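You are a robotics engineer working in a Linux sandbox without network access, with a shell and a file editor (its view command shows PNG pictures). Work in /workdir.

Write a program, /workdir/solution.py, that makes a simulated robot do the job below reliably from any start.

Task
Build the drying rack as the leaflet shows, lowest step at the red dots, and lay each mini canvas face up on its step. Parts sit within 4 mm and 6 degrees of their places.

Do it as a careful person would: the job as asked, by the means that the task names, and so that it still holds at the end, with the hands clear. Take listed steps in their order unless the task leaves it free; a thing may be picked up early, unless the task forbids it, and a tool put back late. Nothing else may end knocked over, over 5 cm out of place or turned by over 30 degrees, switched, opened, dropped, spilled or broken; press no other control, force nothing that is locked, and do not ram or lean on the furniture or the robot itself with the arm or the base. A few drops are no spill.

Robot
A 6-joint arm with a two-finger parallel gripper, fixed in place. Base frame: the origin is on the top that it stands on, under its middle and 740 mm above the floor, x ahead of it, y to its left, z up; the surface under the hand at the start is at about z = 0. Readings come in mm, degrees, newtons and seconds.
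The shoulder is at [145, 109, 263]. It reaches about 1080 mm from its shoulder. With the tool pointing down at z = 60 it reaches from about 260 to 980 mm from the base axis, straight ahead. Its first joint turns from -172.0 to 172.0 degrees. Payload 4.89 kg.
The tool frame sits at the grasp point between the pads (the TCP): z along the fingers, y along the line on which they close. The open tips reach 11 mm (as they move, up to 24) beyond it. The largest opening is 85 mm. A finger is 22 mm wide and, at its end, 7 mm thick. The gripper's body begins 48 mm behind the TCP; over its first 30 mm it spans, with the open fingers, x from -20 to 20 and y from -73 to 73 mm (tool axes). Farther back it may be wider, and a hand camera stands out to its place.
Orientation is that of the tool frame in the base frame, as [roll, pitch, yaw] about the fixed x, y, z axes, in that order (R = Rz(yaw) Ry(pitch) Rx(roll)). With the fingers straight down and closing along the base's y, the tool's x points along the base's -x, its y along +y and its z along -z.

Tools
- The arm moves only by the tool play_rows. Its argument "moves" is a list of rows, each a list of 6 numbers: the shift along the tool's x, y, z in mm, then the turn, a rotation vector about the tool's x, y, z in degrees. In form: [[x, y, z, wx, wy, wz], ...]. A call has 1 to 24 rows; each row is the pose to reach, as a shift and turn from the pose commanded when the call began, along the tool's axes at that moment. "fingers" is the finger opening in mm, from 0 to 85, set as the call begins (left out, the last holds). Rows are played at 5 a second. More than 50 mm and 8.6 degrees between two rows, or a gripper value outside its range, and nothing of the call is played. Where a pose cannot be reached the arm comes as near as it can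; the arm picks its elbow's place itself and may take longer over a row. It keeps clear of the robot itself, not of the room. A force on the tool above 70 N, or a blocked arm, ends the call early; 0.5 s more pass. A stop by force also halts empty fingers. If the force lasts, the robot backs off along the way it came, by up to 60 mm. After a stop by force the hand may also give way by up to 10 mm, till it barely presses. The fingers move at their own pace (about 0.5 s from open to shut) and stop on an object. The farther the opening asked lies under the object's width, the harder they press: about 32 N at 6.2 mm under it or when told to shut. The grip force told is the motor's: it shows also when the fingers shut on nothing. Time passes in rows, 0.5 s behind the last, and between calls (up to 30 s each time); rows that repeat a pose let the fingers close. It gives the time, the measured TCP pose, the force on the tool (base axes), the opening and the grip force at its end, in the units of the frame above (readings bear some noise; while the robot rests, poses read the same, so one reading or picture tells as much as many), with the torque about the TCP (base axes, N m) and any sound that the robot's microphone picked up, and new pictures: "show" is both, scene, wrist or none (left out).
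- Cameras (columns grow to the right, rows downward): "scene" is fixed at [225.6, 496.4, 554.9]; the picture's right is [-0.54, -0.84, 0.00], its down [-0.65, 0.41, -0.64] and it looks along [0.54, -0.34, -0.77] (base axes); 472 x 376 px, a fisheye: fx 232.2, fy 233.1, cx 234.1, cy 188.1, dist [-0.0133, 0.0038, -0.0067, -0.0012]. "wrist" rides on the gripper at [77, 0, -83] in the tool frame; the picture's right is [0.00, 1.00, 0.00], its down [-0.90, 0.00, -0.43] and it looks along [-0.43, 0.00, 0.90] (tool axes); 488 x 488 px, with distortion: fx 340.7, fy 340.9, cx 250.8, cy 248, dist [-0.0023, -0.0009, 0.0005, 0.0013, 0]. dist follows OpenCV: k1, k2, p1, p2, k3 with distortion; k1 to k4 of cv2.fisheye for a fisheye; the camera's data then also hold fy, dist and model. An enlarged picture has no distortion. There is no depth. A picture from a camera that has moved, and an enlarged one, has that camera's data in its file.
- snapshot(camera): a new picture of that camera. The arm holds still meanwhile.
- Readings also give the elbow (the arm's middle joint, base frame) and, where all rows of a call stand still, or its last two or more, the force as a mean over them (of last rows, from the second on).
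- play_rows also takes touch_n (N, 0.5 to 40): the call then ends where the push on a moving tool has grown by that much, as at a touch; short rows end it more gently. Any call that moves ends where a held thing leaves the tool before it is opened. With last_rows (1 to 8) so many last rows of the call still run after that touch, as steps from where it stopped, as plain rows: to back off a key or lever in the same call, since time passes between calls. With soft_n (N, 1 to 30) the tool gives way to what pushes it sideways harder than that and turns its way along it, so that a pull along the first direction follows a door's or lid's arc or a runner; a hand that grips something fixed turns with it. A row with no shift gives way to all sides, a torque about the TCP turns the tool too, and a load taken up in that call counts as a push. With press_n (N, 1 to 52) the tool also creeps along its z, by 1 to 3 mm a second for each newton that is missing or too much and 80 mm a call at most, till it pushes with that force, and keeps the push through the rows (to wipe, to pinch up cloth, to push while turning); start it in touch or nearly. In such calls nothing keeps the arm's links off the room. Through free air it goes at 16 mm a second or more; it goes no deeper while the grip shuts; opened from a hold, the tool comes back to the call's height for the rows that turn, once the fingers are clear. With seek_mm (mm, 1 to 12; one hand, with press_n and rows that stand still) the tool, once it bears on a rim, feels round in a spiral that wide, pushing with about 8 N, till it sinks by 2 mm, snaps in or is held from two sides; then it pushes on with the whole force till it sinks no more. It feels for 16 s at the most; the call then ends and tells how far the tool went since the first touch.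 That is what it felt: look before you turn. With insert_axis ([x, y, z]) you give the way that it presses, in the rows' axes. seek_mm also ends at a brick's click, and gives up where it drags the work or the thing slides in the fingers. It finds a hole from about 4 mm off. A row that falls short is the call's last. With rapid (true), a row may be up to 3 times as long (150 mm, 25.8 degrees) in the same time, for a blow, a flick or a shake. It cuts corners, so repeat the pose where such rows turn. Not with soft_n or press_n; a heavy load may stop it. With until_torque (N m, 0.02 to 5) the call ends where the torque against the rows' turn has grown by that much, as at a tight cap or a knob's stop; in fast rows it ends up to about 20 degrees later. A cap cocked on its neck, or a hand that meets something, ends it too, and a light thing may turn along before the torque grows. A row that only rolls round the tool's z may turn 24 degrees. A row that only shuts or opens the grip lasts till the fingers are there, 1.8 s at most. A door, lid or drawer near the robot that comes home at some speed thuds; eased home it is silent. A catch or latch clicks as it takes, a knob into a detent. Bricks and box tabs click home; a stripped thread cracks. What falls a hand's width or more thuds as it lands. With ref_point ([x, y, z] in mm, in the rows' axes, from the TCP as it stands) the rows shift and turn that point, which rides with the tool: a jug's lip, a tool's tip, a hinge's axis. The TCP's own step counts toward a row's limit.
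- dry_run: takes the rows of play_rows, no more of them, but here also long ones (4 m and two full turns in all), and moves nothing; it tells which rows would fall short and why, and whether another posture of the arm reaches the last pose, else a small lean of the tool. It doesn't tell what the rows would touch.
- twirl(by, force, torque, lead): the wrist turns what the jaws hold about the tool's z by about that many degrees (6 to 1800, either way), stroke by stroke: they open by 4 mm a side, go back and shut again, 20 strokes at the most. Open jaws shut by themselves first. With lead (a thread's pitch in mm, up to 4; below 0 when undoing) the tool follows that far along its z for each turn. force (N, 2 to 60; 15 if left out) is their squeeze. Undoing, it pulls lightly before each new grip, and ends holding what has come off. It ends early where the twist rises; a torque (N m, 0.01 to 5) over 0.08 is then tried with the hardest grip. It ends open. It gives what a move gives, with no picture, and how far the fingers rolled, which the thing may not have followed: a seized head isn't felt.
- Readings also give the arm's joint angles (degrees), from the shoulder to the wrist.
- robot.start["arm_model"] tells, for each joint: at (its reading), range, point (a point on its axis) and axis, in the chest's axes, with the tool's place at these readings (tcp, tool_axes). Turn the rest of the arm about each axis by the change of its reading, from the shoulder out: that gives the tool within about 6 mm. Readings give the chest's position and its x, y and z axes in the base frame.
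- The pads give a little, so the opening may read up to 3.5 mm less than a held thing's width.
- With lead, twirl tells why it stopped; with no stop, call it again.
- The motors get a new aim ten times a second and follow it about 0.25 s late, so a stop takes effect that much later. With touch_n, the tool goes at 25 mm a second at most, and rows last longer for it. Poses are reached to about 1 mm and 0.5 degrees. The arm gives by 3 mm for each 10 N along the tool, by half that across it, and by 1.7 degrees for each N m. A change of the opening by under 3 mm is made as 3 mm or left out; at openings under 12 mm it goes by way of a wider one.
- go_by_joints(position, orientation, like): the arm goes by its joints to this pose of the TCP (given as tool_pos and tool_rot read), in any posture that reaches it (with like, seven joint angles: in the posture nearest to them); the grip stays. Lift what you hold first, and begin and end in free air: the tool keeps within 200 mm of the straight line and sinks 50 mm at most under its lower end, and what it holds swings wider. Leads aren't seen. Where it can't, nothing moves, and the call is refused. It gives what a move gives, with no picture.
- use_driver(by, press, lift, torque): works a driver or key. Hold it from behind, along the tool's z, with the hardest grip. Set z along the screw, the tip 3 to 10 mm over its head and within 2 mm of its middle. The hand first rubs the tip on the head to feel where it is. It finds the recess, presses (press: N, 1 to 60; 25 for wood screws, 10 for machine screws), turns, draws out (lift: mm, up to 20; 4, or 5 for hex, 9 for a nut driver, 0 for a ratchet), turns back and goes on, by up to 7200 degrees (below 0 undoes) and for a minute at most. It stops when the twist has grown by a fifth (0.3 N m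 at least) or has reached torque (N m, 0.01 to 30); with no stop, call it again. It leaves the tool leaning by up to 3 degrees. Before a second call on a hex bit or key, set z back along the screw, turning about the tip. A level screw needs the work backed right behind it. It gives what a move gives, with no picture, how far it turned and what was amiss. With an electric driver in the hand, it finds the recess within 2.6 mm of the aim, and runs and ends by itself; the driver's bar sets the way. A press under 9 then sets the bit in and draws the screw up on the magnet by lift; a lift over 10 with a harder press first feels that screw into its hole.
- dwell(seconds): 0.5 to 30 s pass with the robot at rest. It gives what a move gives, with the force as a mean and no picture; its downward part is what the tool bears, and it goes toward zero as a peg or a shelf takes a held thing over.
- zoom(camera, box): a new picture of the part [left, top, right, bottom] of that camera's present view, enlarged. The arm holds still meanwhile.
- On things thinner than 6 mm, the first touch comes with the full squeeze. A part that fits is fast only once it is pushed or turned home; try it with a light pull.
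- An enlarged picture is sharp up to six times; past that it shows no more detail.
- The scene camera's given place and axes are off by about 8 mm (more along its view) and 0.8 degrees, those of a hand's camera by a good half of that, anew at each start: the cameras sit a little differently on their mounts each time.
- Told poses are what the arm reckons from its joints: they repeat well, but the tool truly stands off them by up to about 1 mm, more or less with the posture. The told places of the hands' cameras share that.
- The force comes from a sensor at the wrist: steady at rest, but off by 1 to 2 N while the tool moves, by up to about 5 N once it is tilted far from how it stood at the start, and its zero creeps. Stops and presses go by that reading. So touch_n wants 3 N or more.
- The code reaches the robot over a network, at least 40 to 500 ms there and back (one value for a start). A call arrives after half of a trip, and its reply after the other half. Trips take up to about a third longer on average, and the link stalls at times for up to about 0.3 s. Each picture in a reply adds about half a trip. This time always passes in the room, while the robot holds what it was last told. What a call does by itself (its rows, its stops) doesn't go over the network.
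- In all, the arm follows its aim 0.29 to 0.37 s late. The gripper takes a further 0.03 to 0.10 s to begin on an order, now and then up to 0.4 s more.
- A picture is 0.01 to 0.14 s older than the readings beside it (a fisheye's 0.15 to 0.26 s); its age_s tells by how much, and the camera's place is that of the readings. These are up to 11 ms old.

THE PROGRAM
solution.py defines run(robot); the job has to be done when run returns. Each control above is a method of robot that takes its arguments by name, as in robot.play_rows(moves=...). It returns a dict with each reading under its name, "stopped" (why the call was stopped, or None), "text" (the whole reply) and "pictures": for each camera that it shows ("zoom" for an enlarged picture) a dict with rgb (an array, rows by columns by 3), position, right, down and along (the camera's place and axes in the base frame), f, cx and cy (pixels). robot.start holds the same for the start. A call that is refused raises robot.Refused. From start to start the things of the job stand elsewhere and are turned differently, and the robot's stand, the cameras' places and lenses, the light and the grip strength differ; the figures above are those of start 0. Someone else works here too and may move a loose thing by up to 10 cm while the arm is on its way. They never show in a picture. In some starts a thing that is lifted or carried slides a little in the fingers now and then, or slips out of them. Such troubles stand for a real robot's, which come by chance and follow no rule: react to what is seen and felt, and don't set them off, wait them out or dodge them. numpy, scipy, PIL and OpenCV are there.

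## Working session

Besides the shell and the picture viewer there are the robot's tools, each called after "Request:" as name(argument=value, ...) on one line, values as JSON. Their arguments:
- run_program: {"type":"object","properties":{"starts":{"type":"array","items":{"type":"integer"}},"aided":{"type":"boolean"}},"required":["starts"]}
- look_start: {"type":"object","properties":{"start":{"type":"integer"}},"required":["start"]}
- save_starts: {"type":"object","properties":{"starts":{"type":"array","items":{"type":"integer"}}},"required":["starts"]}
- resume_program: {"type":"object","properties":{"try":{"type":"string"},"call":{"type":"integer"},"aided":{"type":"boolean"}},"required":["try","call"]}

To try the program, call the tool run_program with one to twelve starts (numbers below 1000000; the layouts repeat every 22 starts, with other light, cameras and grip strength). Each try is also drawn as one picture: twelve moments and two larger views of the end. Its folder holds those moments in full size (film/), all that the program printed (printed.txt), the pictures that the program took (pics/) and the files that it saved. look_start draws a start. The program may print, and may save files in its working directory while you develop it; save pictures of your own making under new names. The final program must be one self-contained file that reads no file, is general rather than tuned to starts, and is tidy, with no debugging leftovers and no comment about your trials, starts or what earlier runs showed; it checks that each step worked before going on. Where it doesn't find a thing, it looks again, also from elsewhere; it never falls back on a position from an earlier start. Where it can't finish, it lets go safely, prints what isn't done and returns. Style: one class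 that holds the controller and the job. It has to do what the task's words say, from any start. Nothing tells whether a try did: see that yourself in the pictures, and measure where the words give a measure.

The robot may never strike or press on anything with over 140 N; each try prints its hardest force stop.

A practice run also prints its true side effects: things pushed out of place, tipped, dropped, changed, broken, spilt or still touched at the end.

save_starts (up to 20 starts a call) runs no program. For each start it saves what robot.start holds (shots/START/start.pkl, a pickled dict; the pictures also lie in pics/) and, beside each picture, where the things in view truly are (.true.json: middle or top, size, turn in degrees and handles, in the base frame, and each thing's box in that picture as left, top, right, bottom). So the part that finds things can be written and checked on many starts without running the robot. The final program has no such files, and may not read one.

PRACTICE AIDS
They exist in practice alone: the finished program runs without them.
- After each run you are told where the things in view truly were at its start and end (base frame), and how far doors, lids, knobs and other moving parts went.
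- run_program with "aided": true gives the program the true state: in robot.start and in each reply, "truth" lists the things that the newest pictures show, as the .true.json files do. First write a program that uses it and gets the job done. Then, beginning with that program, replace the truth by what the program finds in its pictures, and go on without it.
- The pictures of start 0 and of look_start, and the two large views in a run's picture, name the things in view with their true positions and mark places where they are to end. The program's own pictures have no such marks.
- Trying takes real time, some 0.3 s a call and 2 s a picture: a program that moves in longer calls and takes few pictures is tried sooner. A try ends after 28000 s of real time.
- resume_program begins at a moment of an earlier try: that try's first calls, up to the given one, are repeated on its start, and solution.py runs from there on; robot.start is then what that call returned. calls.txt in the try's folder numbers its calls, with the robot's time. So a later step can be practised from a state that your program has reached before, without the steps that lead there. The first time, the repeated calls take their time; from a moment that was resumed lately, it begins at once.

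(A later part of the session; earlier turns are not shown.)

```bash
cd /workdir && cat dev/p2_parts.py
```

```text
# ---------------------------------------------------------------- the parts
# Each kind of part has edges to fit, boxes that hide what lies behind them, a bulk that must not be
# hit, colour marks to search for, and, if it is to be carried, grips and equally good ways to lie.

BASE_TOP, GROOVE_FLOOR, GROOVE_OFFSET, NOTCH_OFFSET = 29, 13, 88, 16
STEPS = ((-72, 68), (0, 98), (72, 128))
RAIL_RINGS = ((81, 5.85), (82, 3.9), (94, 3.9), (95, 5.85), (99, 5.85), (100, 4.7))


def pieces(corners, length=12.0, closed=True):
    """A chain of corners cut into short straight pieces."""
    corners = np.array(corners, float)
    cut = []
    for a, b in list(zip(corners, np.roll(corners, -1, 0)))[:None if closed else -1]:
        stops = np.linspace(a, b, int(np.ceil(norm(b - a) / length)) + 1)
        cut += zip(stops, stops[1:])
    return cut


def rectangle(x, y, z, length):
    return pieces([(-x, -y, z), (x, -y, z), (x, y, z), (-x, y, z)], length)


def border(x, y, z):
    return np.mean(rectangle(x, y, z, 20), 1)


def patch(xs, ys, z):
    return np.array(list(product(xs, ys, [z])), float)


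def spaced(end, count):
    return np.linspace(-end, end, count)


def grip(x, z, lean, spin, width, overlap):
    """A tool pose in a part's frame with the pads at x and z and the tips by the overlap beyond."""
    return shift(x, 0, z) @ turn("z", spin) @ turn("y", lean) @ DOWN @ shift(z=overlap - tip_reach(width))


def dip(lean):
    """How far a leaning finger's corner hangs under the middle of its tip."""
    return 11 * abs(np.sin(np.radians(lean)))


def fixed_edges(edges):
    edges = np.array(edges, float)
    return lambda _eye: edges


def tray_edges():
    knob = [(10 * np.cos(a), 10 * np.sin(a), 30) for a in np.arange(14) * np.pi / 7]
    edges = 2 * pieces(knob)
    for sign, z in product((-1, 1), (0, 8.5)):
        edges += pieces([(-92, 75.8 * sign, z), (92, 75.8 * sign, z)], 16, False)
        edges += pieces([(99.8 * sign, -68, z), (99.8 * sign, 68, z)], 16, False)
    return edges


def side_edges():
    notch = [(-6.1, 0), (-4.6, 1.5), (-4.6, 8), (4.6, 8), (4.6, 1.5), (6.1, 0)]
    step = [(-36, 0), *((end * NOTCH_OFFSET + x, depth) for end in (-1, 1) for x, depth in notch), (36, 0)]
    top = [(middle + x, height - depth) for middle, height in STEPS for x, depth in step]
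    edges = [((x, -4.5, z), (x, 4.5, z)) for x, z in top]
    for y in (-4.5, 4.5):
        outline = pieces([(x, y, z) for x, z in [(-108, 0), *top, (108, 0)]], 16)
        edges += [(a, b) for a, b in outline if norm(b - a) > 6]
    return edges


def rail_edges(eye):
    """Outlines and shoulders of a rail, which depend on where it is seen from."""
    x, radius, share = np.moveaxis(RAIL_PIECES, -1, 0)
    angle = np.arctan2(eye[2], eye[1]) + share * np.arccos(radius / max(norm(eye[1:]), 7))
    return np.stack([x, radius * np.cos(angle), radius * np.sin(angle)], -1)


def rail_pieces():
    """A rail's edges as place along it, radius, and share of the way from its near side to its outline."""
    edges = []
    for end, share in product((-1, 1), (-1, 1)):
        outline = [(end * x, radius, share) for x, radius in ((0, 5.85), (72, 5.85), *RAIL_RINGS)]
        edges += pieces(outline[:2], 12, False) + pieces(outline[1:], 3.1, False)
        edges += [((end * x, radius, 0), (end * x, radius, 0.6 * share)) for x, radius in RAIL_RINGS]
    return np.array(edges, float)


RAIL_PIECES = rail_pieces()

BASE = SimpleNamespace(
    edges=fixed_edges(rectangle(125, 110, BASE_TOP, 16)),
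    boxes=[(-125, 125, -110, 110, 0, BASE_TOP)],
    bulk=[(-125, 125, -110, 110, 0, BASE_TOP), (-115, -103, -74, 74, 0, 35), (103, 115, -74, 74, 0, 35)],
    marks=[(0.6, "wood", patch(spaced(90, 5), spaced(70, 4), 29)), (0.4, "wood", border(119, 104, 29)),
           (-0.6, "wood", border(137, 122, 29)), (0.2, "walnut", patch(spaced(90, 6), (-88, 88), 29)),
           (-0.2, "walnut", patch(spaced(90, 6), (-72, 72), 29)), (0.3, "red", patch([-109], (-12, 0, 12), 35))])

LEAFLET_SHEET = shift(-51) @ turn("y", 29.6)
LEAFLET = SimpleNamespace(
    edges=fixed_edges(pieces([(0, -210, 0), (0, 210, 0), (0, 210, 305), (0, -210, 305)], 20)),
    boxes=[(0, 4, -211, 211, 0, 307)],
    bulk=[(-4, 8, -216, 216, 0, 312)],
    marks=[(weight, "white", patch([0.568 * z - 51], ys, z)) for z in (90, 10, 170, 255)
           for weight, ys in ((0.25, spaced(203, 12)), (-0.15, (-226, -218, 218, 226)))]
    + [(-0.3, "white", patch([-60], spaced(190, 12), 0))])

TRAY = SimpleNamespace(
    name="tray", width=20, opening=45, hover=30, lift=45, slack=8, heights=(0,),
    edges=fixed_edges(tray_edges()),
    boxes=[(-100, 100, -76, 76, 0, 8.5), (-7, 7, -7, 7, 0, 30)],
    bulk=[(-100, 100, -76, 76, 0, 3), (-10, 10, -10, 10, 0, 30)],
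    marks=[(0.2, "black", patch(spaced(4, 2), spaced(4, 2), 20)), (0.4, "white", patch(spaced(75, 6), spaced(50, 4), 5)),
           (0.4, "white", border(95, 71, 5)), (-0.7, "white", border(107, 83, 5))],
    grips=[(abs(lean) + 10 * (spin % 180 > 0), grip(0, 19 + dip(lean) / 3, lean, spin, 20, 11))
           for lean in (0, 10, -10, 17, -17, 24, -24, 32, -32) for spin in range(0, 360, 45)],
    twins=[(0, turn("z", spin)) for spin in (0, 180)])

SIDE = SimpleNamespace(
    name="side", width=9, opening=23, hover=50, lift=50, slack=10, heights=(8,),
    edges=fixed_edges(side_edges()),
    boxes=[(x - 36, 108, -4.5, 4.5, 0, z - 8) for x, z in STEPS]
    + [(x + a, x + b, -4.5, 4.5, 0, z - 0.6) for x, z in STEPS for a, b in ((-36, -21), (-11, 11), (21, 36))],
    bulk=[(x - 36, 108, -4.5, 4.5, 0, z) for x, z in STEPS],
    marks=[(weight, "bright", patch(x + np.array([-31, -26, -6, 0, 6, 26, 31]), ys, z))
           for x, z in (STEPS[1], STEPS[0], STEPS[2]) for weight, ys in ((1 / 3, [0]), (-0.25, (-11, 11)))]
    + [(-0.1, "bright", patch((1.6 * x, 1.66 * x), [0], z)) for x, z in STEPS[::2]],
    grips=[(abs(lean) + abs(x - 12) + (z - 77) + spin / 30, grip(x, z, lean, spin, 9, 19))
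           for lean in (0, 6, -6, 12, -12, 18, -18, 25, -25) for x in (10, 3, -4) for z in (77, 87) for spin in (0, 180)],
    twins=[(0, np.eye(4))])

RAIL = SimpleNamespace(
    name="rail", width=11.7, opening=26, hover=19, lift=35, slack=4, heights=(14, 6),
    edges=rail_edges,
    boxes=[(-100, 100, -3.5, 3.5, -3.5, 3.5)],
    bulk=[(-100, 100, -5.9, 5.9, -5.9, 5.9)],
    marks=[(0.6, "walnut", patch(spaced(76, 12), (-2, 2), 0)), (-0.6, "walnut", patch(spaced(76, 12), (-12, 12), 0)),
           (0.4, "wood", patch((-96, -88, -78, 78, 88, 96), [0], 0)),
           (-0.4, "wood", np.vstack([patch((-107, 107), spaced(3, 3), 0), patch((-90, 90), (-12, 12), 0)]))],
    grips=[(3 * abs(lean) + abs(x + 12) + 2 * abs(roll),
            turn("z", spin) @ turn("x", roll) @ grip(x, dip(lean) / 2, lean, 0, 11.7, 4.5))
           for lean in (0, 15, -15) for x in (-12, -34, 30) for roll in (0, 20, -20) for spin in (0, 180)],
    twins=[(abs(roll), turn("z", spin) @ turn("x", roll))
           for roll in (0, 10, -10, 18, -18, 25, -25, 30, -30, 36, -36) for spin in (0, 180)])


def canvas(colour):
    """A mini canvas; its dark end lies along x."""
    return SimpleNamespace(
        name=f"{colour} canvas", colour=colour, width=50.8, opening=66, hover=25, lift=35, slack=6, heights=(8.5,),
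        edges=fixed_edges(rectangle(75.85, 25.35, 7.2, 13) + rectangle(76, 25.4, -8.2, 18)
                          + [((x, y, -8.5), (x, y, 8.5)) for x, y in product((-76, 76), (-25.5, 25.5))]),
        boxes=[(-76, 76, -25.5, 25.5, -8.5, 7.4)],
        bulk=[(-76, 76, -25.5, 25.5, -8.5, 8.5)],
        marks=[(1.0, colour, patch(np.linspace(-70, 45, 9), spaced(19, 3), 8.5)), (-0.8, colour, border(81, 32, 8.5)),
               (0.15, "black", patch((68, 72), spaced(19, 3), 8.5))],
        grips=[(abs(lean) + abs(x) * 0.6, grip(x, dip(lean) - 6.5 * (1 - np.cos(np.radians(lean))), lean, spin, 50.8, 6.5))
               for lean in (0, 12, -12, 20, -20, 26, -26, 33, 40, 48, 56, 64) for x in spaced(60, 9) for spin in (0, 180)],
        twins=[(0, np.eye(4))])


CANVASES = [canvas(colour) for colour in ("green", "magenta", "violet")]


def leaflet_steps():
    """The leaflet's steps in order: a kind of part, its place in the rack's frame, and the steps that cover it."""
    rails = [(RAIL, shift(x + end * NOTCH_OFFSET, 0, GROOVE_FLOOR + z - 4) @ turn("z", 90), [9 + k])
             for k, (x, z) in enumerate(STEPS) for end in (-1, 1)]
    sides = [(SIDE, shift(0, end * GROOVE_OFFSET, GROOVE_FLOOR), range(3, 9)) for end in (-1, 1)]
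    canvases = [(kind, shift(x, 0, GROOVE_FLOOR + z + 10.4) @ turn("z", 90), []) for kind, (x, z) in zip(CANVASES, STEPS)]
    return [SimpleNamespace(kind=kind, place=place, covers=covers, thing=None, tries=0)
            for kind, place, covers in [(TRAY, shift(z=BASE_TOP), range(3, 9)), *sides, *rails, *canvases]]
```

```bash
cd /workdir && cat dev/p3_vision.py && cat dev/p4_search.py
```

```text
# ---------------------------------------------------------------- pictures

def camera_pose(picture):
    pose = shift(*picture["position"])
    axes = np.array([picture["right"], picture["down"], picture["along"]]).T
    pose[:3, :3] = Rotation.from_matrix(axes).as_matrix()
    return pose


def make_view(picture, tool, mount, gap):
    """A picture of the hand's camera with its lens, its place and the pixels that the fingers leave free."""
    view = SimpleNamespace(
        rgb=np.asarray(picture["rgb"], np.float32), tool=tool, camera=tool @ mount, dist=picture.get("dist"),
        focal=np.array([picture["f"], picture.get("fy", picture["f"])]),
        centre=np.array([picture["cx"], picture["cy"]]))
    free = np.zeros(view.rgb.shape[:2], np.uint8)
    free[2:-2, 2:-2] = 1
    half, tip = gap / 2, tip_reach(gap)
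    pad = [(12, half - 0.3, tip + 1.5), (12, half + 8.5, tip + 1.5), (12, half - 0.3, tip - 42), (14, half + 16, tip - 32)]
    links = [(16, half + 3, tip - 36), (16, half + 22, tip - 33), (20, 6, -72), (18, half + 40, tip - 50), (20, 75, -70)]
    for corners, side in product((pad, links), (-1, 1)):
        corners = np.concatenate([np.multiply(corners, [x, side, 1]) for x in (-1, 1)])
        pixels = project(view, apply(tool, corners))
        cv2.fillConvexPoly(free, cv2.convexHull(pixels.astype(np.int32)), 0)
    view.free = free.astype(np.float32)
    return view


def project(view, points):
    local = (points - view.camera[:3, 3]) @ view.camera[:3, :3]
    x, y = (np.clip(local[..., k] / np.maximum(local[..., 2], 1), -3, 3) for k in (0, 1))
    if view.dist is not None:
        k1, k2, p1, p2 = view.dist[:4]
        square = np.minimum(x * x + y * y, 2)
        gain = 1 + k1 * square + k2 * square ** 2
        x, y = (x * gain + 2 * p1 * x * y + p2 * (square + 2 * x * x),
                y * gain + 2 * p2 * x * y + p1 * (square + 2 * y * y))
    return np.where(local[..., 2:] > 1, np.stack([x, y], -1) * view.focal + view.centre, -1e4)


def sample(image, pixels):
    """An image's values at any array of pixel places; zero outside it."""
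    flat = pixels.reshape(-1, 2).astype(np.float32)
    grid = np.resize(flat, (len(flat) // 1024 + 1, 1024, 2))
    values = cv2.remap(image, grid, None, cv2.INTER_LINEAR)
    return values.reshape((-1,) + image.shape[2:])[:len(flat)].reshape(pixels.shape[:-1] + image.shape[2:])


def hidden(points, eye, solids):
    """Which points lie behind one of the solids, each a pose and a box."""
    covered = np.zeros(len(points), bool)
    for pose, box in solids:
        start, ends = apply(inv(pose), [eye]), apply(inv(pose), points)
        ray = ends - start + 1e-9
        low, high = (np.add(box[0::2], 0.3) - start) / ray, (np.add(box[1::2], -0.3) - start) / ray
        covered |= np.maximum(np.minimum(low, high).max(1), 0) < np.minimum(np.maximum(low, high).min(1), 1)
    return covered


# ---------------------------------------------------------------- fitting a shape's edges to pictures

def probe(view, shape, pose, frame, spread, solids):
    """For each visible piece of a shape's edges: how it moves across itself in the picture when
    the shape moves in the given frame, and the offsets and strengths of the colour steps near it."""
    eye = view.camera[:3, 3]
    local = shape.edges(apply(inv(pose), [eye])[0])
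    middles = apply(pose, local.mean(1))
    ends, pixels = project(view, apply(pose, local)), project(view, middles)
    along = ends[:, 1] - ends[:, 0]
    seen = (sample(view.free, pixels) > 0.9) & (norm(along, axis=1) > 1.5)
    seen &= ~hidden(middles, eye, [*solids, *((pose, box) for box in shape.boxes)])
    local, middles, pixels, along = local[seen], middles[seen], pixels[seen], along[seen]
    normals = unit(along[:, ::-1] * [1, -1])
    nudged = apply(frame @ twist(0.05 * np.eye(6)) @ inv(frame), middles)
    slopes = dot(project(view, nudged) - pixels, normals).T / 0.05
    reach = int(np.clip(np.max(norm(slopes * spread, axis=1), initial=0) + 7, 8, 70))
    across = np.arange(-reach, reach + 0.1, 0.5)
    places = (pixels[:, None, None] + across[:, None, None] * normals[:, None, None]
              + np.linspace(-0.42, 0.42, 9)[:, None] * along[:, None, None])
    profile = sample(view.rgb, places).mean(2)
    steps = norm(gaussian_filter1d(profile, 1.5, axis=1, order=1), axis=-1)
    steps /= gaussian_filter1d(profile.mean(-1), 8, axis=1) + 30
    before, here, after = steps[:, :-2], steps[:, 1:-1], steps[:, 2:]
    peaks = (here > before) & (here >= after) & (sample(view.free, places[:, 1:-1, 4]) > 0.9)
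    strengths = np.where(peaks, here / (here + 0.04), 0)
    offsets = across[1:-1] + 0.25 * np.clip((after - before) / np.maximum(2 * here - before - after, 1e-9), -1, 1)
    best = np.argsort(-strengths, axis=1)[:, :10]
    return SimpleNamespace(points=local.mean(1), pixels=pixels, normals=normals, slopes=slopes,
                           offsets=np.take_along_axis(offsets, best, 1),
                           strengths=np.take_along_axis(strengths, best, 1))


def match(found, moved, width):
    """The offset of the step that best explains each piece, and how well it does."""
    agreement = found.strengths * np.exp(-0.5 * ((found.offsets - moved[:, None]) / width) ** 2)
    return np.take_along_axis(found.offsets, agreement.argmax(1)[:, None], 1)[:, 0], agreement.max(1)


def best_step(found, spread, pull, random):
    """The motion within the spread that lays most pieces on colour steps, by a narrowing random search."""
    grid = np.arange(-72, 72.1, 0.5)
    rows = np.arange(len(found.slopes))
    steps = np.vstack([np.zeros(6), random.uniform(-1, 1, (4000, 6)) * spread])
    scale = np.maximum(np.sqrt((found.slopes ** 2).mean(0)), 1e-3)
    widest = np.clip(np.max(scale * spread) / 7, 1.2, 5)
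    for width in np.geomspace(widest, 0.9, 5):
        table = (found.strengths[:, None] * np.exp(
            -0.5 * ((found.offsets[:, None] - grid[:, None]) / width) ** 2)).max(-1)
        cells = np.clip(np.rint((steps @ found.slopes.T + 72) * 2), 0, len(grid) - 1).astype(int)
        scores = table[rows, cells].mean(1) - pull(steps)
        leaders = steps[np.argsort(-scores)[:40]]
        jitter = random.normal(size=(30, 40, 6)) * np.minimum(0.6 * width / scale, 0.3 * spread)
        steps = np.vstack([leaders, (leaders + jitter).reshape(-1, 6)])
    return leaders[0]


def fit(views, shape, guess, spread, solids=(), frame=None):
    """The pose near a guess at which a shape's edges lie on those in the views, and the share that do.
    The spread tells how far it may be from the guess along and about the axes of the frame."""
    frame = guess if frame is None else frame
    spread, random = np.maximum(spread, 1e-3), np.random.default_rng(0)

    def pose_at(total):
        return frame @ twist(total) @ inv(frame) @ guess

    def pull(totals):
        return 0.015 * ((totals / spread) ** 2).sum(-1)

    def refine(total, share):
        probes = [probe(view, shape, pose_at(total), frame @ twist(total), share * spread, solids) for view in views]
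        found = SimpleNamespace(**{key: np.concatenate([vars(one)[key] for one in probes]) for key in vars(probes[0])})
        if len(found.slopes) < 8:
            return total, 0.0
        step = best_step(found, share * spread, lambda steps: pull(total + steps), random) if share else np.zeros(6)
        for width in (1.5, 1.1, 0.9, 0.9):
            offsets, weights = match(found, found.slopes @ step, width)
            weighted = found.slopes.T * weights
            step = np.linalg.solve(weighted @ found.slopes + np.diag(4 / spread ** 2),
                                   weighted @ offsets - 4 * total / spread ** 2)
        return untwist(twist(total) @ twist(step)), match(found, found.slopes @ step, 0.9)[1].mean()

    total = refine(refine(np.zeros(6), 1)[0], 0.35)[0]
    lengthwise = np.r_[(inv(frame) @ pose_at(total))[:3, 0], 0, 0, 0]
    reach = min(norm(lengthwise * spread), 6)
    trials = [refine(total + lengthwise * x, 0) for x in (0, *np.arange(-reach, reach + 0.1, 0.75))]
    total, quality = refine(max(trials, key=lambda trial: trial[1] - pull(trial[0]))[0], 0)
    return pose_at(total), quality


def refit(views, shape, guess, usual, unusual, solids=(), frame=None):
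    """Like fit within the usual spread, unless a pose within the unusual one is clearly better."""
    near, far = (fit(views, shape, guess, spread, solids, frame) for spread in (usual, unusual))
    return far if far[1] > near[1] + 0.07 else near


def calibrate(views, mount, rack):
    """The camera's true place on the hand and the rack's pose, from views of the base out of several postures."""
    poses = [fit([view], BASE, rack, (16, 16, 8, 0.5, 0.5, 4))[0] for view in views]
    values = np.zeros(12)
    expected = np.array([6, 6, 6, 0.6, 0.6, 0.6, 20, 20, 3, 0.05, 0.05, 5])

    def misses(values, probes):
        for view in views:
            view.camera = view.tool @ mount @ twist(values[:6])
        pose = rack @ twist(values[6:])
        return np.concatenate([weights * (dot(project(view, apply(pose, found.points)) - found.pixels, found.normals) - offsets)
                               for view, (found, offsets, weights) in zip(views, probes)])

    for _ in range(3):
        probes = [probe(view, BASE, pose, pose, 0, ()) for view, pose in zip(views, poses)]
        probes = [(found, *match(found, np.zeros(len(found.slopes)), 1.2)) for found in probes]
        values = least_squares(lambda v: np.r_[misses(v, probes), 0.3 * v / expected], values,
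                               loss="soft_l1", f_scale=0.3).x
        poses = [rack @ twist(values[6:])] * len(views)
    misses(values, probes)
    return mount @ twist(values[:6]), poses[0], np.mean([weights.mean() for _, _, weights in probes])


# ---------------------------------------------------------------- finding things by their colours

CELL = 3.0
CORNER = np.array([-480.0, -1080.0])
CELLS = np.stack(np.meshgrid(np.arange(530), np.arange(720), indexing="ij"), -1)


def ramp(values, none, full):
    return np.clip((values - none) / (full - none), 0, 1)


def chroma(rgb):
    logs = np.log(cv2.GaussianBlur(rgb, (0, 0), 0.7) + 6)
    return logs[..., 0] - logs[..., 1], logs[..., 1] - logs[..., 2]


def colour_cast(views):
    """How much yellower than usual the red table top looks."""
    red, yellow = np.concatenate([np.reshape(chroma(view.rgb), (2, -1)) for view in views], 1)
    table = (red > 0.4) & (yellow > -0.1) & (yellow < 0.6 * red)
    return np.median(yellow[table]) - 0.19 if table.any() else 0.0


def colours(view, cast):
    """For each colour that matters, how surely each pixel has it."""
    red, yellow = chroma(view.rgb)
    red, yellow = red - 0.06, yellow - 0.09 - cast
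    hue, strength, light = np.degrees(np.arctan2(yellow, red)), np.hypot(red, yellow), view.rgb.mean(-1)

    def hues(low, high, least):
        return ramp(hue, low - 4, low + 4) * ramp(hue, high + 4, high - 4) * ramp(strength, 0.75 * least, 1.25 * least)

    contrast = np.log((light + 10) / (cv2.GaussianBlur(light, (0, 0), view.focal[0] / 40) + 10))
    wood, white = hues(25, 80, 0.16), ramp(strength, 0.24, 0.14) * ramp(light, 50, 100)
    maps = dict(red=hues(-12, 23, 0.2), wood=wood, walnut=wood * ramp(contrast, 0.1, -0.2),
                white=white, bright=white * ramp(contrast, 0, 0.3), black=ramp(contrast, -0.1, -0.6),
                green=ramp(red, -0.3, -0.6), magenta=hues(-58, -20, 0.4), violet=hues(-115, -60, 0.25))
    return {name: values.astype(np.float32) for name, values in maps.items()}


def uncovered(view, solids):
    """The pixels that show neither the fingers nor one of the solids."""
    mask = view.free.copy()
    for pose, box in solids:
        corners = project(view, apply(pose, list(product(box[0:2], box[2:4], box[4:6]))))
        if corners.min() > -5e3:
            cv2.fillConvexPoly(mask, cv2.convexHull(corners.astype(np.int32)), 0)
    return mask


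def top_map(views, masks, colour, height):
    """A colour's share on a level plane, cell by cell, as all the views see it."""
    total, weight = np.zeros((2,) + CELLS.shape[:2], np.float32)
    for view, mask in zip(views, masks):
        points = np.c_[view.camera[:2, 3] + 100 * np.array(list(product((-1, 1), (-1, 1)))), [height] * 4]
        points[:, :2] += view.camera[:2, 2] * (height - view.camera[2, 3]) / view.camera[2, 2]
        to_pixels = cv2.getPerspectiveTransform(
            ((points[:, :2] - CORNER) / CELL)[:, ::-1].astype(np.float32), project(view, points).astype(np.float32))
        layers = cv2.warpPerspective(np.dstack([view.colours[colour] * mask, mask]), to_pixels, total.shape[::-1],
                                     flags=cv2.INTER_LINEAR | cv2.WARP_INVERSE_MAP)
        offsets = CELLS * CELL + CORNER - view.camera[:2, 3]
        nearness = (offsets @ view.camera[:2, 2] + (height - view.camera[2, 3]) * view.camera[2, 2] > 0) / (
            1 + (norm(offsets, axis=-1) / 300) ** 4)
        total += layers[..., 0] * nearness
        weight += layers[..., 1] * nearness
    return total / np.maximum(weight, 1e-3)


def table_outline(views):
    """The convex outline of the red table top."""
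    table = top_map(views, [view.free for view in views], "red", 0) > 0.6
    table = cv2.morphologyEx(table.astype(np.uint8), cv2.MORPH_OPEN, np.ones((7, 7), np.uint8))
    _, labels, sizes, _ = cv2.connectedComponentsWithStats(table)
    places = CELLS[(table > 0) & (sizes[labels, cv2.CC_STAT_AREA] > 600)] * CELL + CORNER
    hull = cv2.convexHull(np.vstack([places, [(0, 0), (1, 0), (0, 1)]]).astype(np.float32))
    return cv2.approxPolyDP(hull, 8, True)[:, 0].astype(float)


def inside(outline, points):
    """How far points lie within a convex outline that runs anticlockwise."""
    inward = unit(np.roll(outline, -1, 0) - outline)[:, ::-1] * [-1, 1]
    return (points[..., :2] @ inward.T - dot(outline, inward)).min(-1)


def share(views, colour, points, solids=()):
    """How much of a colour the views show at those of the points that they can see."""
    total = weight = 0.0
    for view in views:
        pixels = project(view, points)
        seen = sample(view.free, pixels) * ~hidden(points, view.camera[:3, 3], solids)
        total += seen @ sample(view.colours[colour], pixels)
        weight += seen.sum()
    return total / max(weight, 1)


def search(views, marks, height, outline, solids=(), count=1, stride=1):
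    """The best level poses, with their scores, for a thing told by marks: each a weight, a colour and points.
    The first mark must hold near the thing's origin."""
    masks = [uncovered(view, solids) for view in views]
    maps = {key: top_map(views, masks, *key) for key in {(colour, height + points[0, 2]) for _, colour, points in marks}}
    likely = cv2.blur(maps[marks[0][1], height + marks[0][2][0, 2]], (3, 3))[::stride, ::stride] > 0.25
    cells = CELLS[::stride, ::stride][likely]
    cells = cells[inside(outline, cells * CELL + CORNER) > 0]
    angles = np.arange(-180, 180, 3.0)
    scores = np.zeros((len(cells), len(angles)), np.float32)
    starts = cells @ [CELLS.shape[1], 1]
    for weight, colour, points in marks:
        values = maps[colour, height + points[0, 2]].ravel()
        for k, angle in enumerate(angles):
            offsets = np.rint(apply(turn("z", angle), points)[:, :2] / CELL).astype(int) @ [CELLS.shape[1], 1]
            scores[:, k] += weight * values.take(starts[:, None] + offsets, mode="clip").mean(1)
    found = []
    while len(found) < count and scores.size and scores.max() > 0:
        cell, k = np.unravel_index(scores.argmax(), scores.shape)
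        found.append((shift(*(cells[cell] * CELL + CORNER), height) @ turn("z", angles[k]), float(scores[cell, k])))
        local = apply(inv(found[-1][0]), np.c_[cells * CELL + CORNER, np.zeros(len(cells))])
        scores[np.all(abs(local[:, :2]) < abs(np.vstack([mark[2] for mark in marks])[:, :2]).max(0) + 8, axis=1)] = 0
    return found
```

```bash
cd /workdir && cat dev/collect.py && cat dev/data.py
```

```text
import pickle
class Job:
    def __init__(s, robot):
        s.robot = robot; s.r = {}; s.note(robot.start); s.aim = s.tool.copy(); s.log = []; s.pics = []
        s.hub = np.array([60., 0, 263]); s.mount = None
        p = robot.start['pictures']['wrist']; C = shift(*p['position']); C[:3, :3] = np.array([p['right'], p['down'], p['along']]).T
        s.mount = inv(s.tool) @ C
    def note(s, r):
        s.r = r = {**s.r, **r}; s.tool = shift(*r['tool_pos']); s.tool[:3, :3] = Rotation.from_euler('xyz', r['tool_rot'], degrees=True).as_matrix()
    def play(s, poses, **k):
        a0 = s.aim
        for i in range(0, len(poses), 22):
            c = np.array(poses[i:i + 22])
            s.note(s.robot.play_rows(moves=untwist(inv(s.aim) @ c).tolist(), **k)); s.aim = c[-1]; s.watch('play')
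            if s.r['stopped']:
                s.aim = s.tool.copy()
                if 'touch_n' not in k: s.log.append(('plan', 'stop', s.r['text']))
                if 'touch_n' in k or 'force' in s.r['stopped']: return False
        if apart(s.aim, s.tool)[0] > 1.5: s.note(s.robot.play_rows(moves=[[0] * 6] * 2))
        if apart(s.aim, s.tool)[0] > 1.5 or apart(s.aim, a0)[0] > 100: s.aim = s.tool.copy()
        return True
    def move(s, T, step=34, **k): return s.play(list(line(s.aim, T, step)) + [T], **k)
    def transit(s, T, z=310):
        best = None
        for rmin in (0, 300, 360, 420):
            g = [np.maximum(to_polar(X, s.hub), [-999, rmin, z, -999, -999, -999]) for X in (s.aim, T)]
            path = np.concatenate([line(s.aim, from_polar(g[0], s.hub)), sweep(*g, s.hub), line(from_polar(g[1], s.hub), T), [T]])
            m = min(posture(path, s.hub).margin.min(), 25) - rmin / 100
            if best is None or m > best[0]: best = m, path
        return s.play(best[1])
    def fingers(s, g): s.play([s.aim] * 3, fingers=g)
    def truth(s, name):
        out = []
        for t in s.r['truth']:
            if name in t['name']:
                c, y = t['centre'], t['yaw']
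                if 'rail' in name: T = shift(*c) @ turn('z', y)
                elif 'canvas' in name: T = shift(*c) @ turn('z', y + 180)
                else: T = shift(c[0], c[1], t['foot_top_z'][0]) @ turn('z', y + 90)
                out.append((T, t))
        return out
    def watch(s, tag):
        s.log.append((tag, s.r['time'], s.r['tool_pos'], s.r['tool_rot'], s.r['finger_gap'], s.r['ft_force'], s.r['stopped'], [(t['name'], t['centre'], t['yaw'], t['tilt']) for t in s.r['truth']]))
    def snap(s, tag, box=None):
        r = s.robot.snapshot(camera='wrist') if box is None else s.robot.zoom(camera='wrist', box=box)
        s.note(r); s.pics.append((tag, list(r['pictures'].values())[0], s.tool.copy(), s.r['finger_gap'], r['truth']))
    def view(s, target, dist, roll=0, off=(0, 0)):
        az = np.degrees(np.arctan2(target[1], target[0] - 60)); c = []; cost = []
        for tx, ty, sp in product(range(-40, 41, 10), range(-50, 21, 10), range(-180, 180, 30)):
            C = shift(*target) @ turn('z', az) @ twist([0, 0, 0, tx, ty, 0]) @ turn('z', sp) @ DOWN @ turn('z', 90) @ shift(z=-dist) @ turn('x', -10)
            c.append(C @ inv(s.mount)); cost.append(np.hypot(tx - off[0], ty - off[1]) + abs((sp - roll + 180) % 360 - 180) / 4)
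        c = np.array(c); W = apply(c, [[0, 0, -242]])[:, 0]
        cost = np.array(cost) + 3 * np.maximum(25 - posture(c, s.hub).margin, 0) + np.maximum(norm(W[:, :2] - target[:2], axis=1) - 130, 0) * (norm(W[:, :2] - [60, 0], axis=1) > 440)
        s.transit(c[cost.argmin()])
    def carry(s, name, start, goal, grasps, width, opening, lift, hover, n=0):
        if n > 3: return
        grasps_ = grasps
        G = np.array([g[1] for g in grasps]); pick = start @ G; place = np.array([goal @ turn('x', g[2]) @ g[1] for g in grasps])
        m = np.min([posture(t, s.hub).margin for t in (pick, shift(z=lift) @ pick, place, shift(z=lift) @ place)], 0)
        k = np.argmin([g[0] for g in grasps] + 3 * np.maximum(18 - m, 0)); pick, place = pick[k], place[k]
        if m[k] < 0: print(name, 'unreachable'); return
        again = lambda T: s.carry(name, T, goal, grasps, width, opening, lift, hover, n + 1)
        def nearest(T):
            c = s.truth(name); return min(c, key=lambda t: norm((t[0] - T)[:3, 3])) if c else (T, {'tilt': 0})
        s.transit(shift(z=130) @ pick); s.fingers(opening)
        for z in (100, 80, 60, hover):
            if z >= hover: s.move(shift(z=z) @ pick, 8)
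        s.snap(name + ' hover')
        if apart(nearest(start)[0], start)[0] > 4: return again(nearest(start)[0])
        s.move(pick, 2, touch_n=5); s.watch(name + ' down')
        if apart(nearest(start)[0], start)[0] > 4: return again(nearest(start)[0])
        s.fingers(max(0, width - 7)); s.watch(name + ' grip')
        s.move(shift(z=lift) @ pick, 6); s.watch(name + ' lifted')
        if s.r['finger_gap'] > width - 4: s.transit(shift(z=lift) @ place, 310 if width > 40 else 250); s.watch(name + ' carried')
        if s.r['finger_gap'] > width - 4: s.move(shift(z=22) @ place, 8); s.snap(name + ' held')
        if s.r['finger_gap'] < width - 4:
            s.snap(name + ' lost'); s.robot.dwell(seconds=2); s.note(s.robot.snapshot(camera='scene')); s.watch('lost'); print(name, 'LOST'); return
        s.move(shift(z=-3) @ place, 1.5, touch_n=5); s.watch(name + ' touch')
        s.fingers(opening if width < 40 else width + 8); s.move(s.aim @ shift(z=-45), 12); s.watch(name + ' left')
    def run(s):
        s.move(shift(z=max(0, 330 - s.aim[2, 3])) @ s.aim); seen = {}
        for az, spin in ((-68, 55), (-60, 0), (-20, 0), (20, 0), (60, 0), (72, -45)):
            s.transit(from_polar([az, 360, 600, 0, 3, spin], s.hub)); s.snap('survey')
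            for n in ('oak base', 'drip tray', 'stepped side', 'wooden rail', 'green mini canvas', 'magenta mini canvas', 'violet mini canvas'):
                if len(s.truth(n)) >= len(seen.get(n, [])): seen[n] = [t[0] for t in s.truth(n)]
        mid = (seen['drip tray'][0] + seen['stepped side'][0])[:2, 3] / 2
        x, y, a = min([(310, 67, 0), (310, -133, 0), (310, -333, 0), (384, 55, 45), (313, 125, 45), (243, 196, 45), (267, -172, -45)], key=lambda b: norm(mid - b[:2]))
        rack = shift(x, y) @ turn('z', a); s.log.append(('plan', 'rack', rack))
        for roll, d, off in ((0, 400, (0, 0)), (80, 330, (0, 0)), (-80, 330, (0, 0)), (0, 330, (0, 20)), (0, 480, (20, 0))):
            s.view(rack[:3, 3] + [0, 0, 29], d, roll, off); s.snap('base', [70, 15, 420, 365])
        for n, z, d in (('drip tray', 10, 320), ('stepped side', 90, 320), ('wooden rail', 14, 340)):
            c = np.mean([T[:3, 3] for T in seen[n]], 0); c[2] = z
            for off in ((0, 0), (15, 0)):
                s.view(c, d, 0, off); s.snap(n + ' top', [80, 25, 410, 355])
        for n in ('green', 'magenta', 'violet'):
            s.view(seen[n + ' mini canvas'][0][:3, 3], 330); s.snap(n + ' top', [120, 60, 380, 320])
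        grip = lambda x, z, lean, flip, w: shift(x, 0, z) @ turn('y', lean) @ DOWN @ turn('z', flip) @ shift(z=-tip_reach(w))
        tray = seen['drip tray'][0]
        if tray[:3, 0] @ rack[:3, 0] < 0: tray = tray @ turn('z', 180)
        s.carry('drip tray', tray, rack @ shift(z=29), [(abs(l) + f / 20, grip(-10 * np.tan(np.radians(l)), 9, l, f, 20), 0) for l in (0, 10, 15, 20, 25, 30) for f in (0, 180)], 20, 45, 50, 30)
        for T, v in zip(sorted(seen['stepped side'], key=lambda T: (inv(rack) @ T)[1, 3]), (-88, 88)):
            s.carry('stepped side', T, rack @ shift(0, v, 13), [(abs(l) + f / 20, grip(6 - l * .6, 69, l, f, 9), 0) for l in (0, 5, 10, 15) for f in (0, 180)], 9, 24, 50, 38)
        for T, (u, z) in zip(seen['wooden rail'], ((-88, 77), (-56, 77), (-16, 107), (16, 107), (56, 137), (88, 137))):
            g = [(abs(r), grip(-12 if f == 0 else 12, -4.5, 0, f, 12), r) for r in (0, 10, 20, 25, 30, 35) for f in (0, 180)]
            s.carry('wooden rail', T, rack @ shift(u, 0, z) @ turn('z', 90), g, 12, 26, 35, 17)
        s.view(rack[:3, 3] + [0, 0, 100], 340); s.snap('rack', [70, 15, 420, 365])
        for n, u, z in (('green', -72, 91.5), ('magenta', 0, 121.5), ('violet', 72, 151.5)):
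            n += ' mini canvas'
            g = [(abs(l) + abs(e) / 3 + 30 * (abs(l) > 15 and (l > 0) == (f > 0)), grip(e, -6.5 + 11 * abs(np.sin(np.radians(l))), l, f, 51), 0) for l in (0, 15, -15, 25, -25, 32, -32, 40, -40) for f in (0, 180) for e in (0, 30 * np.sign(l))]
            s.carry(n, seen[n][0], rack @ shift(u, 0, z) @ turn('z', 90), g, 51, 66, 35, 22)
        s.fingers(85); s.view(rack[:3, 3] + [0, 0, 100], 340); s.snap('rack', [70, 15, 420, 365])
        s.play([s.aim @ turn('y', -6 * k) @ shift(z=-20 * k) for k in range(1, 5)]); s.watch('end')
def run(robot):
    j = Job(robot)
    try: j.run()
    finally: pickle.dump(j.log, open('log.pkl', 'wb')); pickle.dump(j.pics, open('pics.pkl', 'wb'))
import sys,glob,pickle,os,time
sys.path.insert(0,'/workdir'); from mont import mont
exec(''.join(open(f'/workdir/dev/{n}.py').read() for n in ('p1_geom','p2_parts','p3_vision','p4_search')))
np.set_printoptions(precision=2,suppress=True,linewidth=200)
RUNS={int(d.split('start')[1]):d for d in sorted(glob.glob('/workdir/runs/01[12]_start*'))}
def load(st,cal=True):
    P=pickle.load(open(RUNS[st]+'/pics.pkl','rb')); L=pickle.load(open(RUNS[st]+'/log.pkl','rb'))
    rack0=[l[2] for l in L if l[:2]==('plan','rack')][0]
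    if st==8: rack0=shift(313,125)@turn('z',45)
    mount=inv(P[0][2])@camera_pose(P[0][1]); rack=rack0
    if cal: mount,rack=pickle.load(open(f'/workdir/dev/cal/{st}.pkl','rb'))
    V=[]
    for tag,p,tool,gap,tr in P:
        v=make_view(p,tool,mount,gap); v.tag=tag; v.truth=tr; v.gap=gap; V.append(v)
    return V,mount,rack,rack0
def truth(v,name):
    out=[]
    for t in v.truth:
        if name in t['name'] and not any(w in t['name'] for w in('stand','cradle')):
            c,y=t['centre'],t['yaw']
            if 'rail' in name: T=shift(*c)@turn('z',y)
            elif 'canvas' in name: T=shift(*c)@turn('z',y+180)
            else: T=shift(c[0],c[1],t['foot_top_z'][0])@turn('z',y+90)
            out.append(T)
    return out
def draw(v,items,k=2,solids=()):
    im=cv2.resize((v.rgb*(.5+.5*v.free[...,None])+(1-v.free[...,None])*[0,0,60]).clip(0,255).astype(np.uint8),None,fx=k,fy=k,interpolation=cv2.INTER_CUBIC)
    for shape,pose,col in items:
        e=apply(pose,np.array(shape.edges(apply(inv(pose),[v.camera[:3,3]])[0]),float))
        ok=~hidden(e.mean(1),v.camera[:3,3],[*solids,*((pose,b) for b in shape.boxes)])
        for a,b in (project(v,e[ok])+.5)*k-.5:
            if min(a.min(),b.min())>-900: cv2.line(im,tuple((16*(a*.8+b*.2)).astype(int)),tuple((16*(b*.8+a*.2)).astype(int)),col,1,cv2.LINE_AA,4)
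    return im
sol=lambda sh,T:[(T,b) for b in sh.boxes]
def diff(T,Ts,sym=False): return min((untwist(inv(X@turn('z',f))@T) for X in Ts for f in((0,180) if sym else (0,))),key=lambda e:norm(e[:3])+abs(e[5]))
```

```bash
cd /workdir && for f in t_cal t_search t_close t_hand t_leaf; do echo "## $f"; cat dev/$f.py; done; ls runs; ls runs/012_start7 | head
```

```text
## t_cal
exec(open('/workdir/dev/data.py').read())
for st in RUNS:
    V,m,_,r0=load(st,False); t=time.time()
    B=[v for v in V if v.tag in('base','survey') and sample(v.free,project(v,apply(r0,np.array(base_edges(0)).mean(1)))).mean()>.7]
    m2,r,q=calibrate(B,m,r0@twist([4,-4,0,0,0,1.5]))
    pickle.dump((m2,r),open(f'dev/cal/{st}.pkl','wb'))
    print(st,len(B),untwist(inv(m)@m2),untwist(inv(r0)@r),round(q,2),np.array([untwist(inv(r)@fit([v],BASE,r,(2,2,0,0,0,1))[0])[[0,1,5]] for v in B]).std(0))
## t_search
exec(open('/workdir/dev/data.py').read())
sol=lambda sh,T:[(T,b) for b in sh.boxes]
def err(T,Ts,sym=False):
    e=min((untwist(inv(X@turn('z',f))@T) for X in Ts for f in((0,180) if sym else (0,))),key=lambda e:norm(e[:2])+abs(e[5]))
    return '%d/%d/%d'%(abs(e[0]),abs(e[1]),abs(e[5]))
for st in RUNS:
    U,m0,_,r0=load(st,False);V,m,r,r0=load(st); S=V[:6]; cast=colour_cast(S);t=time.time()
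    for v,u in zip(S,U): u.colours=v.colours=colours(v,cast)
    tr=lambda n:max((truth(v,n) for v in V[:17]),key=len)
    o=table_outline(U[:6]); f=search(U[:6],BASE.marks,0,o,count=2,stride=2); L=[f'{st} base {err(f[0][0],[r])} {f[0][1]:.2f},{f[-1][1]:.2f}']
    so=sol(BASE,r)+[(np.eye(4),PLINTH)]
    f=search(S,LEAFLET.marks,0,o,so,2,3);T,q=fit(S,LEAFLET,f[0][0]@LEAFLET_SHEET,(20,20,0,0,0,5),frame=f[0][0]);L.append(f'leaf {f[0][1]:.2f} {q:.2f} {err(f[0][0],[T@inv(LEAFLET_SHEET)])}');so+=sol(LEAFLET,T)
    f=search(S,TRAY.marks,0,o,so,2,1);L.append(f'tray {err(f[0][0],tr("tray"),1)} {f[0][1]:.2f},{f[-1][1]:.2f}');so+=sol(TRAY,f[0][0])
    f=search(S,SIDE.marks,8,o,so,3);L.append('side '+' '.join(f'{err(T,tr("side"))} {q:.2f}' for T,q in f[:2])+' ,%.2f'%f[-1][1])
    for T,q in f[:2]: so+=sol(SIDE,T)
    f=search(S,RAIL.marks,14,o,so,7);L.append('rail '+' '.join(err(T,tr("rail"),1) for T,q in f[:6])+' %.2f,%.2f'%(f[5][1],f[-1][1]))
    for n in('green','magenta','violet'):
        f=search(S,canvas_marks(n),8.5,o,so,2);L.append(f'{n[0]} {err(f[0][0],tr(n+" mini canvas"))} {f[0][1]:.2f},{f[-1][1]:.2f}')
    print(*L,round(time.time()-t),sep=' | ')
## t_close
exec(open('/workdir/dev/data.py').read())
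from collections import defaultdict
R=defaultdict(list)
for st in RUNS:
    V,m,r,r0=load(st); S=V[:6]; cast=colour_cast(S)
    for v in V[:20]: v.colours=colours(v,cast)
    o=table_outline(S);so=sol(BASE,r)+[(np.eye(4),PLINTH)]
    f=search(S,LEAFLET.marks,0,o,so,1,3);T,q=fit(S,LEAFLET,f[0][0]@LEAFLET_SHEET,(25,25,0,0,0,5),frame=f[0][0]);so+=sol(LEAFLET,T)
    for tag,n,sh,marks,h,c in [('drip tray','tray',TRAY,TRAY.marks,0,2),('stepped side','side',SIDE,SIDE.marks,8,4),('wooden rail','rail',RAIL,RAIL.marks,14,9)]+[(k,k+' mini canvas',CANVAS,canvas_marks(k),8.5,2) for k in('green','magenta','violet')]:
        W=[v for v in V if v.tag==tag+' top']
        if not W: continue
        tr=truth(W[0],n)
        for T,s in search(W,marks,h,o,so,c):
            P,q=fit(W,sh,T,(12,8,0,0,0,4),so);e=diff(P,tr,n in('tray','rail'))
            if 'canvas' in n and abs(e[5])>170: print(st,n,'reversed');e=diff(P,tr,True)
            R[n[-6:],bool(norm(e[:2])<4 and abs(e[5])<3)].append([s,q,*e[[0,1,5]],st])
for k in sorted(R):
    a=np.array(R[k]);print(k,len(a),'score',a[:,0].min().round(2),a[:,0].max().round(2),'q',np.percentile(a[:,1],[0,50,100]),*(('mean',a[:,2:5].mean(0),'sd',a[:,2:5].std(0),'max',abs(a[:,2:5]).max(0)) if k[1] else ('\n',a[np.argsort(-a[:,1])[:3]].round(2).tolist())))
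## t_hand
exec(open('/workdir/dev/data.py').read())
from collections import defaultdict
R=defaultdict(list);rng=np.random.default_rng(1);ims={}
K=dict(drip=('tray',TRAY),stepped=('side',SIDE),wooden=('rail',RAIL),green=('green mini canvas',CANVAS),magenta=('magenta mini canvas',CANVAS),violet=('violet mini canvas',CANVAS))
for st in RUNS:
    V,m,r,r0=load(st)
    for i,v in enumerate(V):
        w=v.tag.split()
        if w[-1] not in('hover','held'): continue
        n,sh=K[w[0]];T=min(truth(v,n),key=lambda T:norm((T-v.tool)[:3,3]))
        if norm((T-v.tool)[:2,3])>45 or (st==15 and i>25): continue
        if w[-1]=='hover': P,q=fit([v],sh,T@twist(rng.uniform(-1,1,6)*[3,2,0,0,0,1]),(6,4,0,0,0,2))
        else:
            if [t for t in v.truth if t['tilt']>3 and n in t['name'] and n!='rail' and norm(t['centre']-v.tool[:3,3])<60]: continue
            G=v.tool@twist(rng.uniform(-1,1,6)*[3,0,4,0,3,0])@inv(v.tool)@T
            if n=='rail': T=T@turn('x',np.degrees(np.arctan2(*(inv(T)@v.tool)[1:3,2]*[1,-1])));G=v.tool@twist(rng.uniform(-1,1,6)*[3,0,2,0,2,0])@inv(v.tool)@T
            P,q=fit([v],sh,G,(8,1,8,.5,6,1),frame=v.tool)
        e=untwist(inv(T)@P);R[n[-6:],w[-1]].append([q,*e,st,i]);ims[st,i]=(v,sh,P)
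for k in sorted(R):
    a=np.array(R[k]);print(k,len(a),'q',np.percentile(a[:,0],[0,50,100]),'med',np.median(a[:,1:7],0),'sd',a[:,1:7].std(0));print('    worst',a[np.argsort(-abs(a[:,1:7]-np.median(a[:,1:7],0)).max(1))[:2]].round(1).tolist())
sel=eval(sys.argv[1]) if len(sys.argv)>1 else []
if sel: mont([draw(ims[k][0],[(*ims[k][1:],(0,255,0))],2)[:420,290:710] for k in sel],'pics/m.png',4,420,sel)
## t_leaf
exec(open('/workdir/dev/data.py').read())
for st,c,y in ((7,(568,-259),0),(12,(551,-25),0),(18,(562,-380),2),(19,(463,357),47)):
    V,m,r,r0=load(st); G=shift(*c)@turn('z',y)@shift(-96); out=[]
    for d in (90,110,130,150,170,190):
        sh=SimpleNamespace(edges=lambda e:pieces([(0,-210,0),(0,210,0),(d,210,263),(d,-210,263)],20),boxes=[])
        T,q=fit(V[:6],sh,G,(12,12,2,0,3,2));out.append((round(q,2),d,untwist(inv(G)@T)))
    print(st,max(out,key=lambda o:o[0]))
V,m,r,r0=load(18)
mont([v.rgb.astype(np.uint8) for v in (V[2],V[3])],'pics/m.png',2,600)
002_start1
003_start0
004_start0
005_start0
006_start0
007_start0
008_start1
008_start2
008_start3
008_start4
008_start5
008_start6
009_start17
010_start10
010_start11
010_start12
010_start13
010_start14
010_start15
010_start16
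010_start18
010_start19
010_start7
010_start8
010_start9
011_start10
012_start11
012_start12
012_start13
012_start14
012_start15
012_start16
012_start18
012_start19
012_start7
012_start8
012_start9
calls.txt
film
film.png
log.pkl
pics
pics.pkl
printed.txt
solution.py
```

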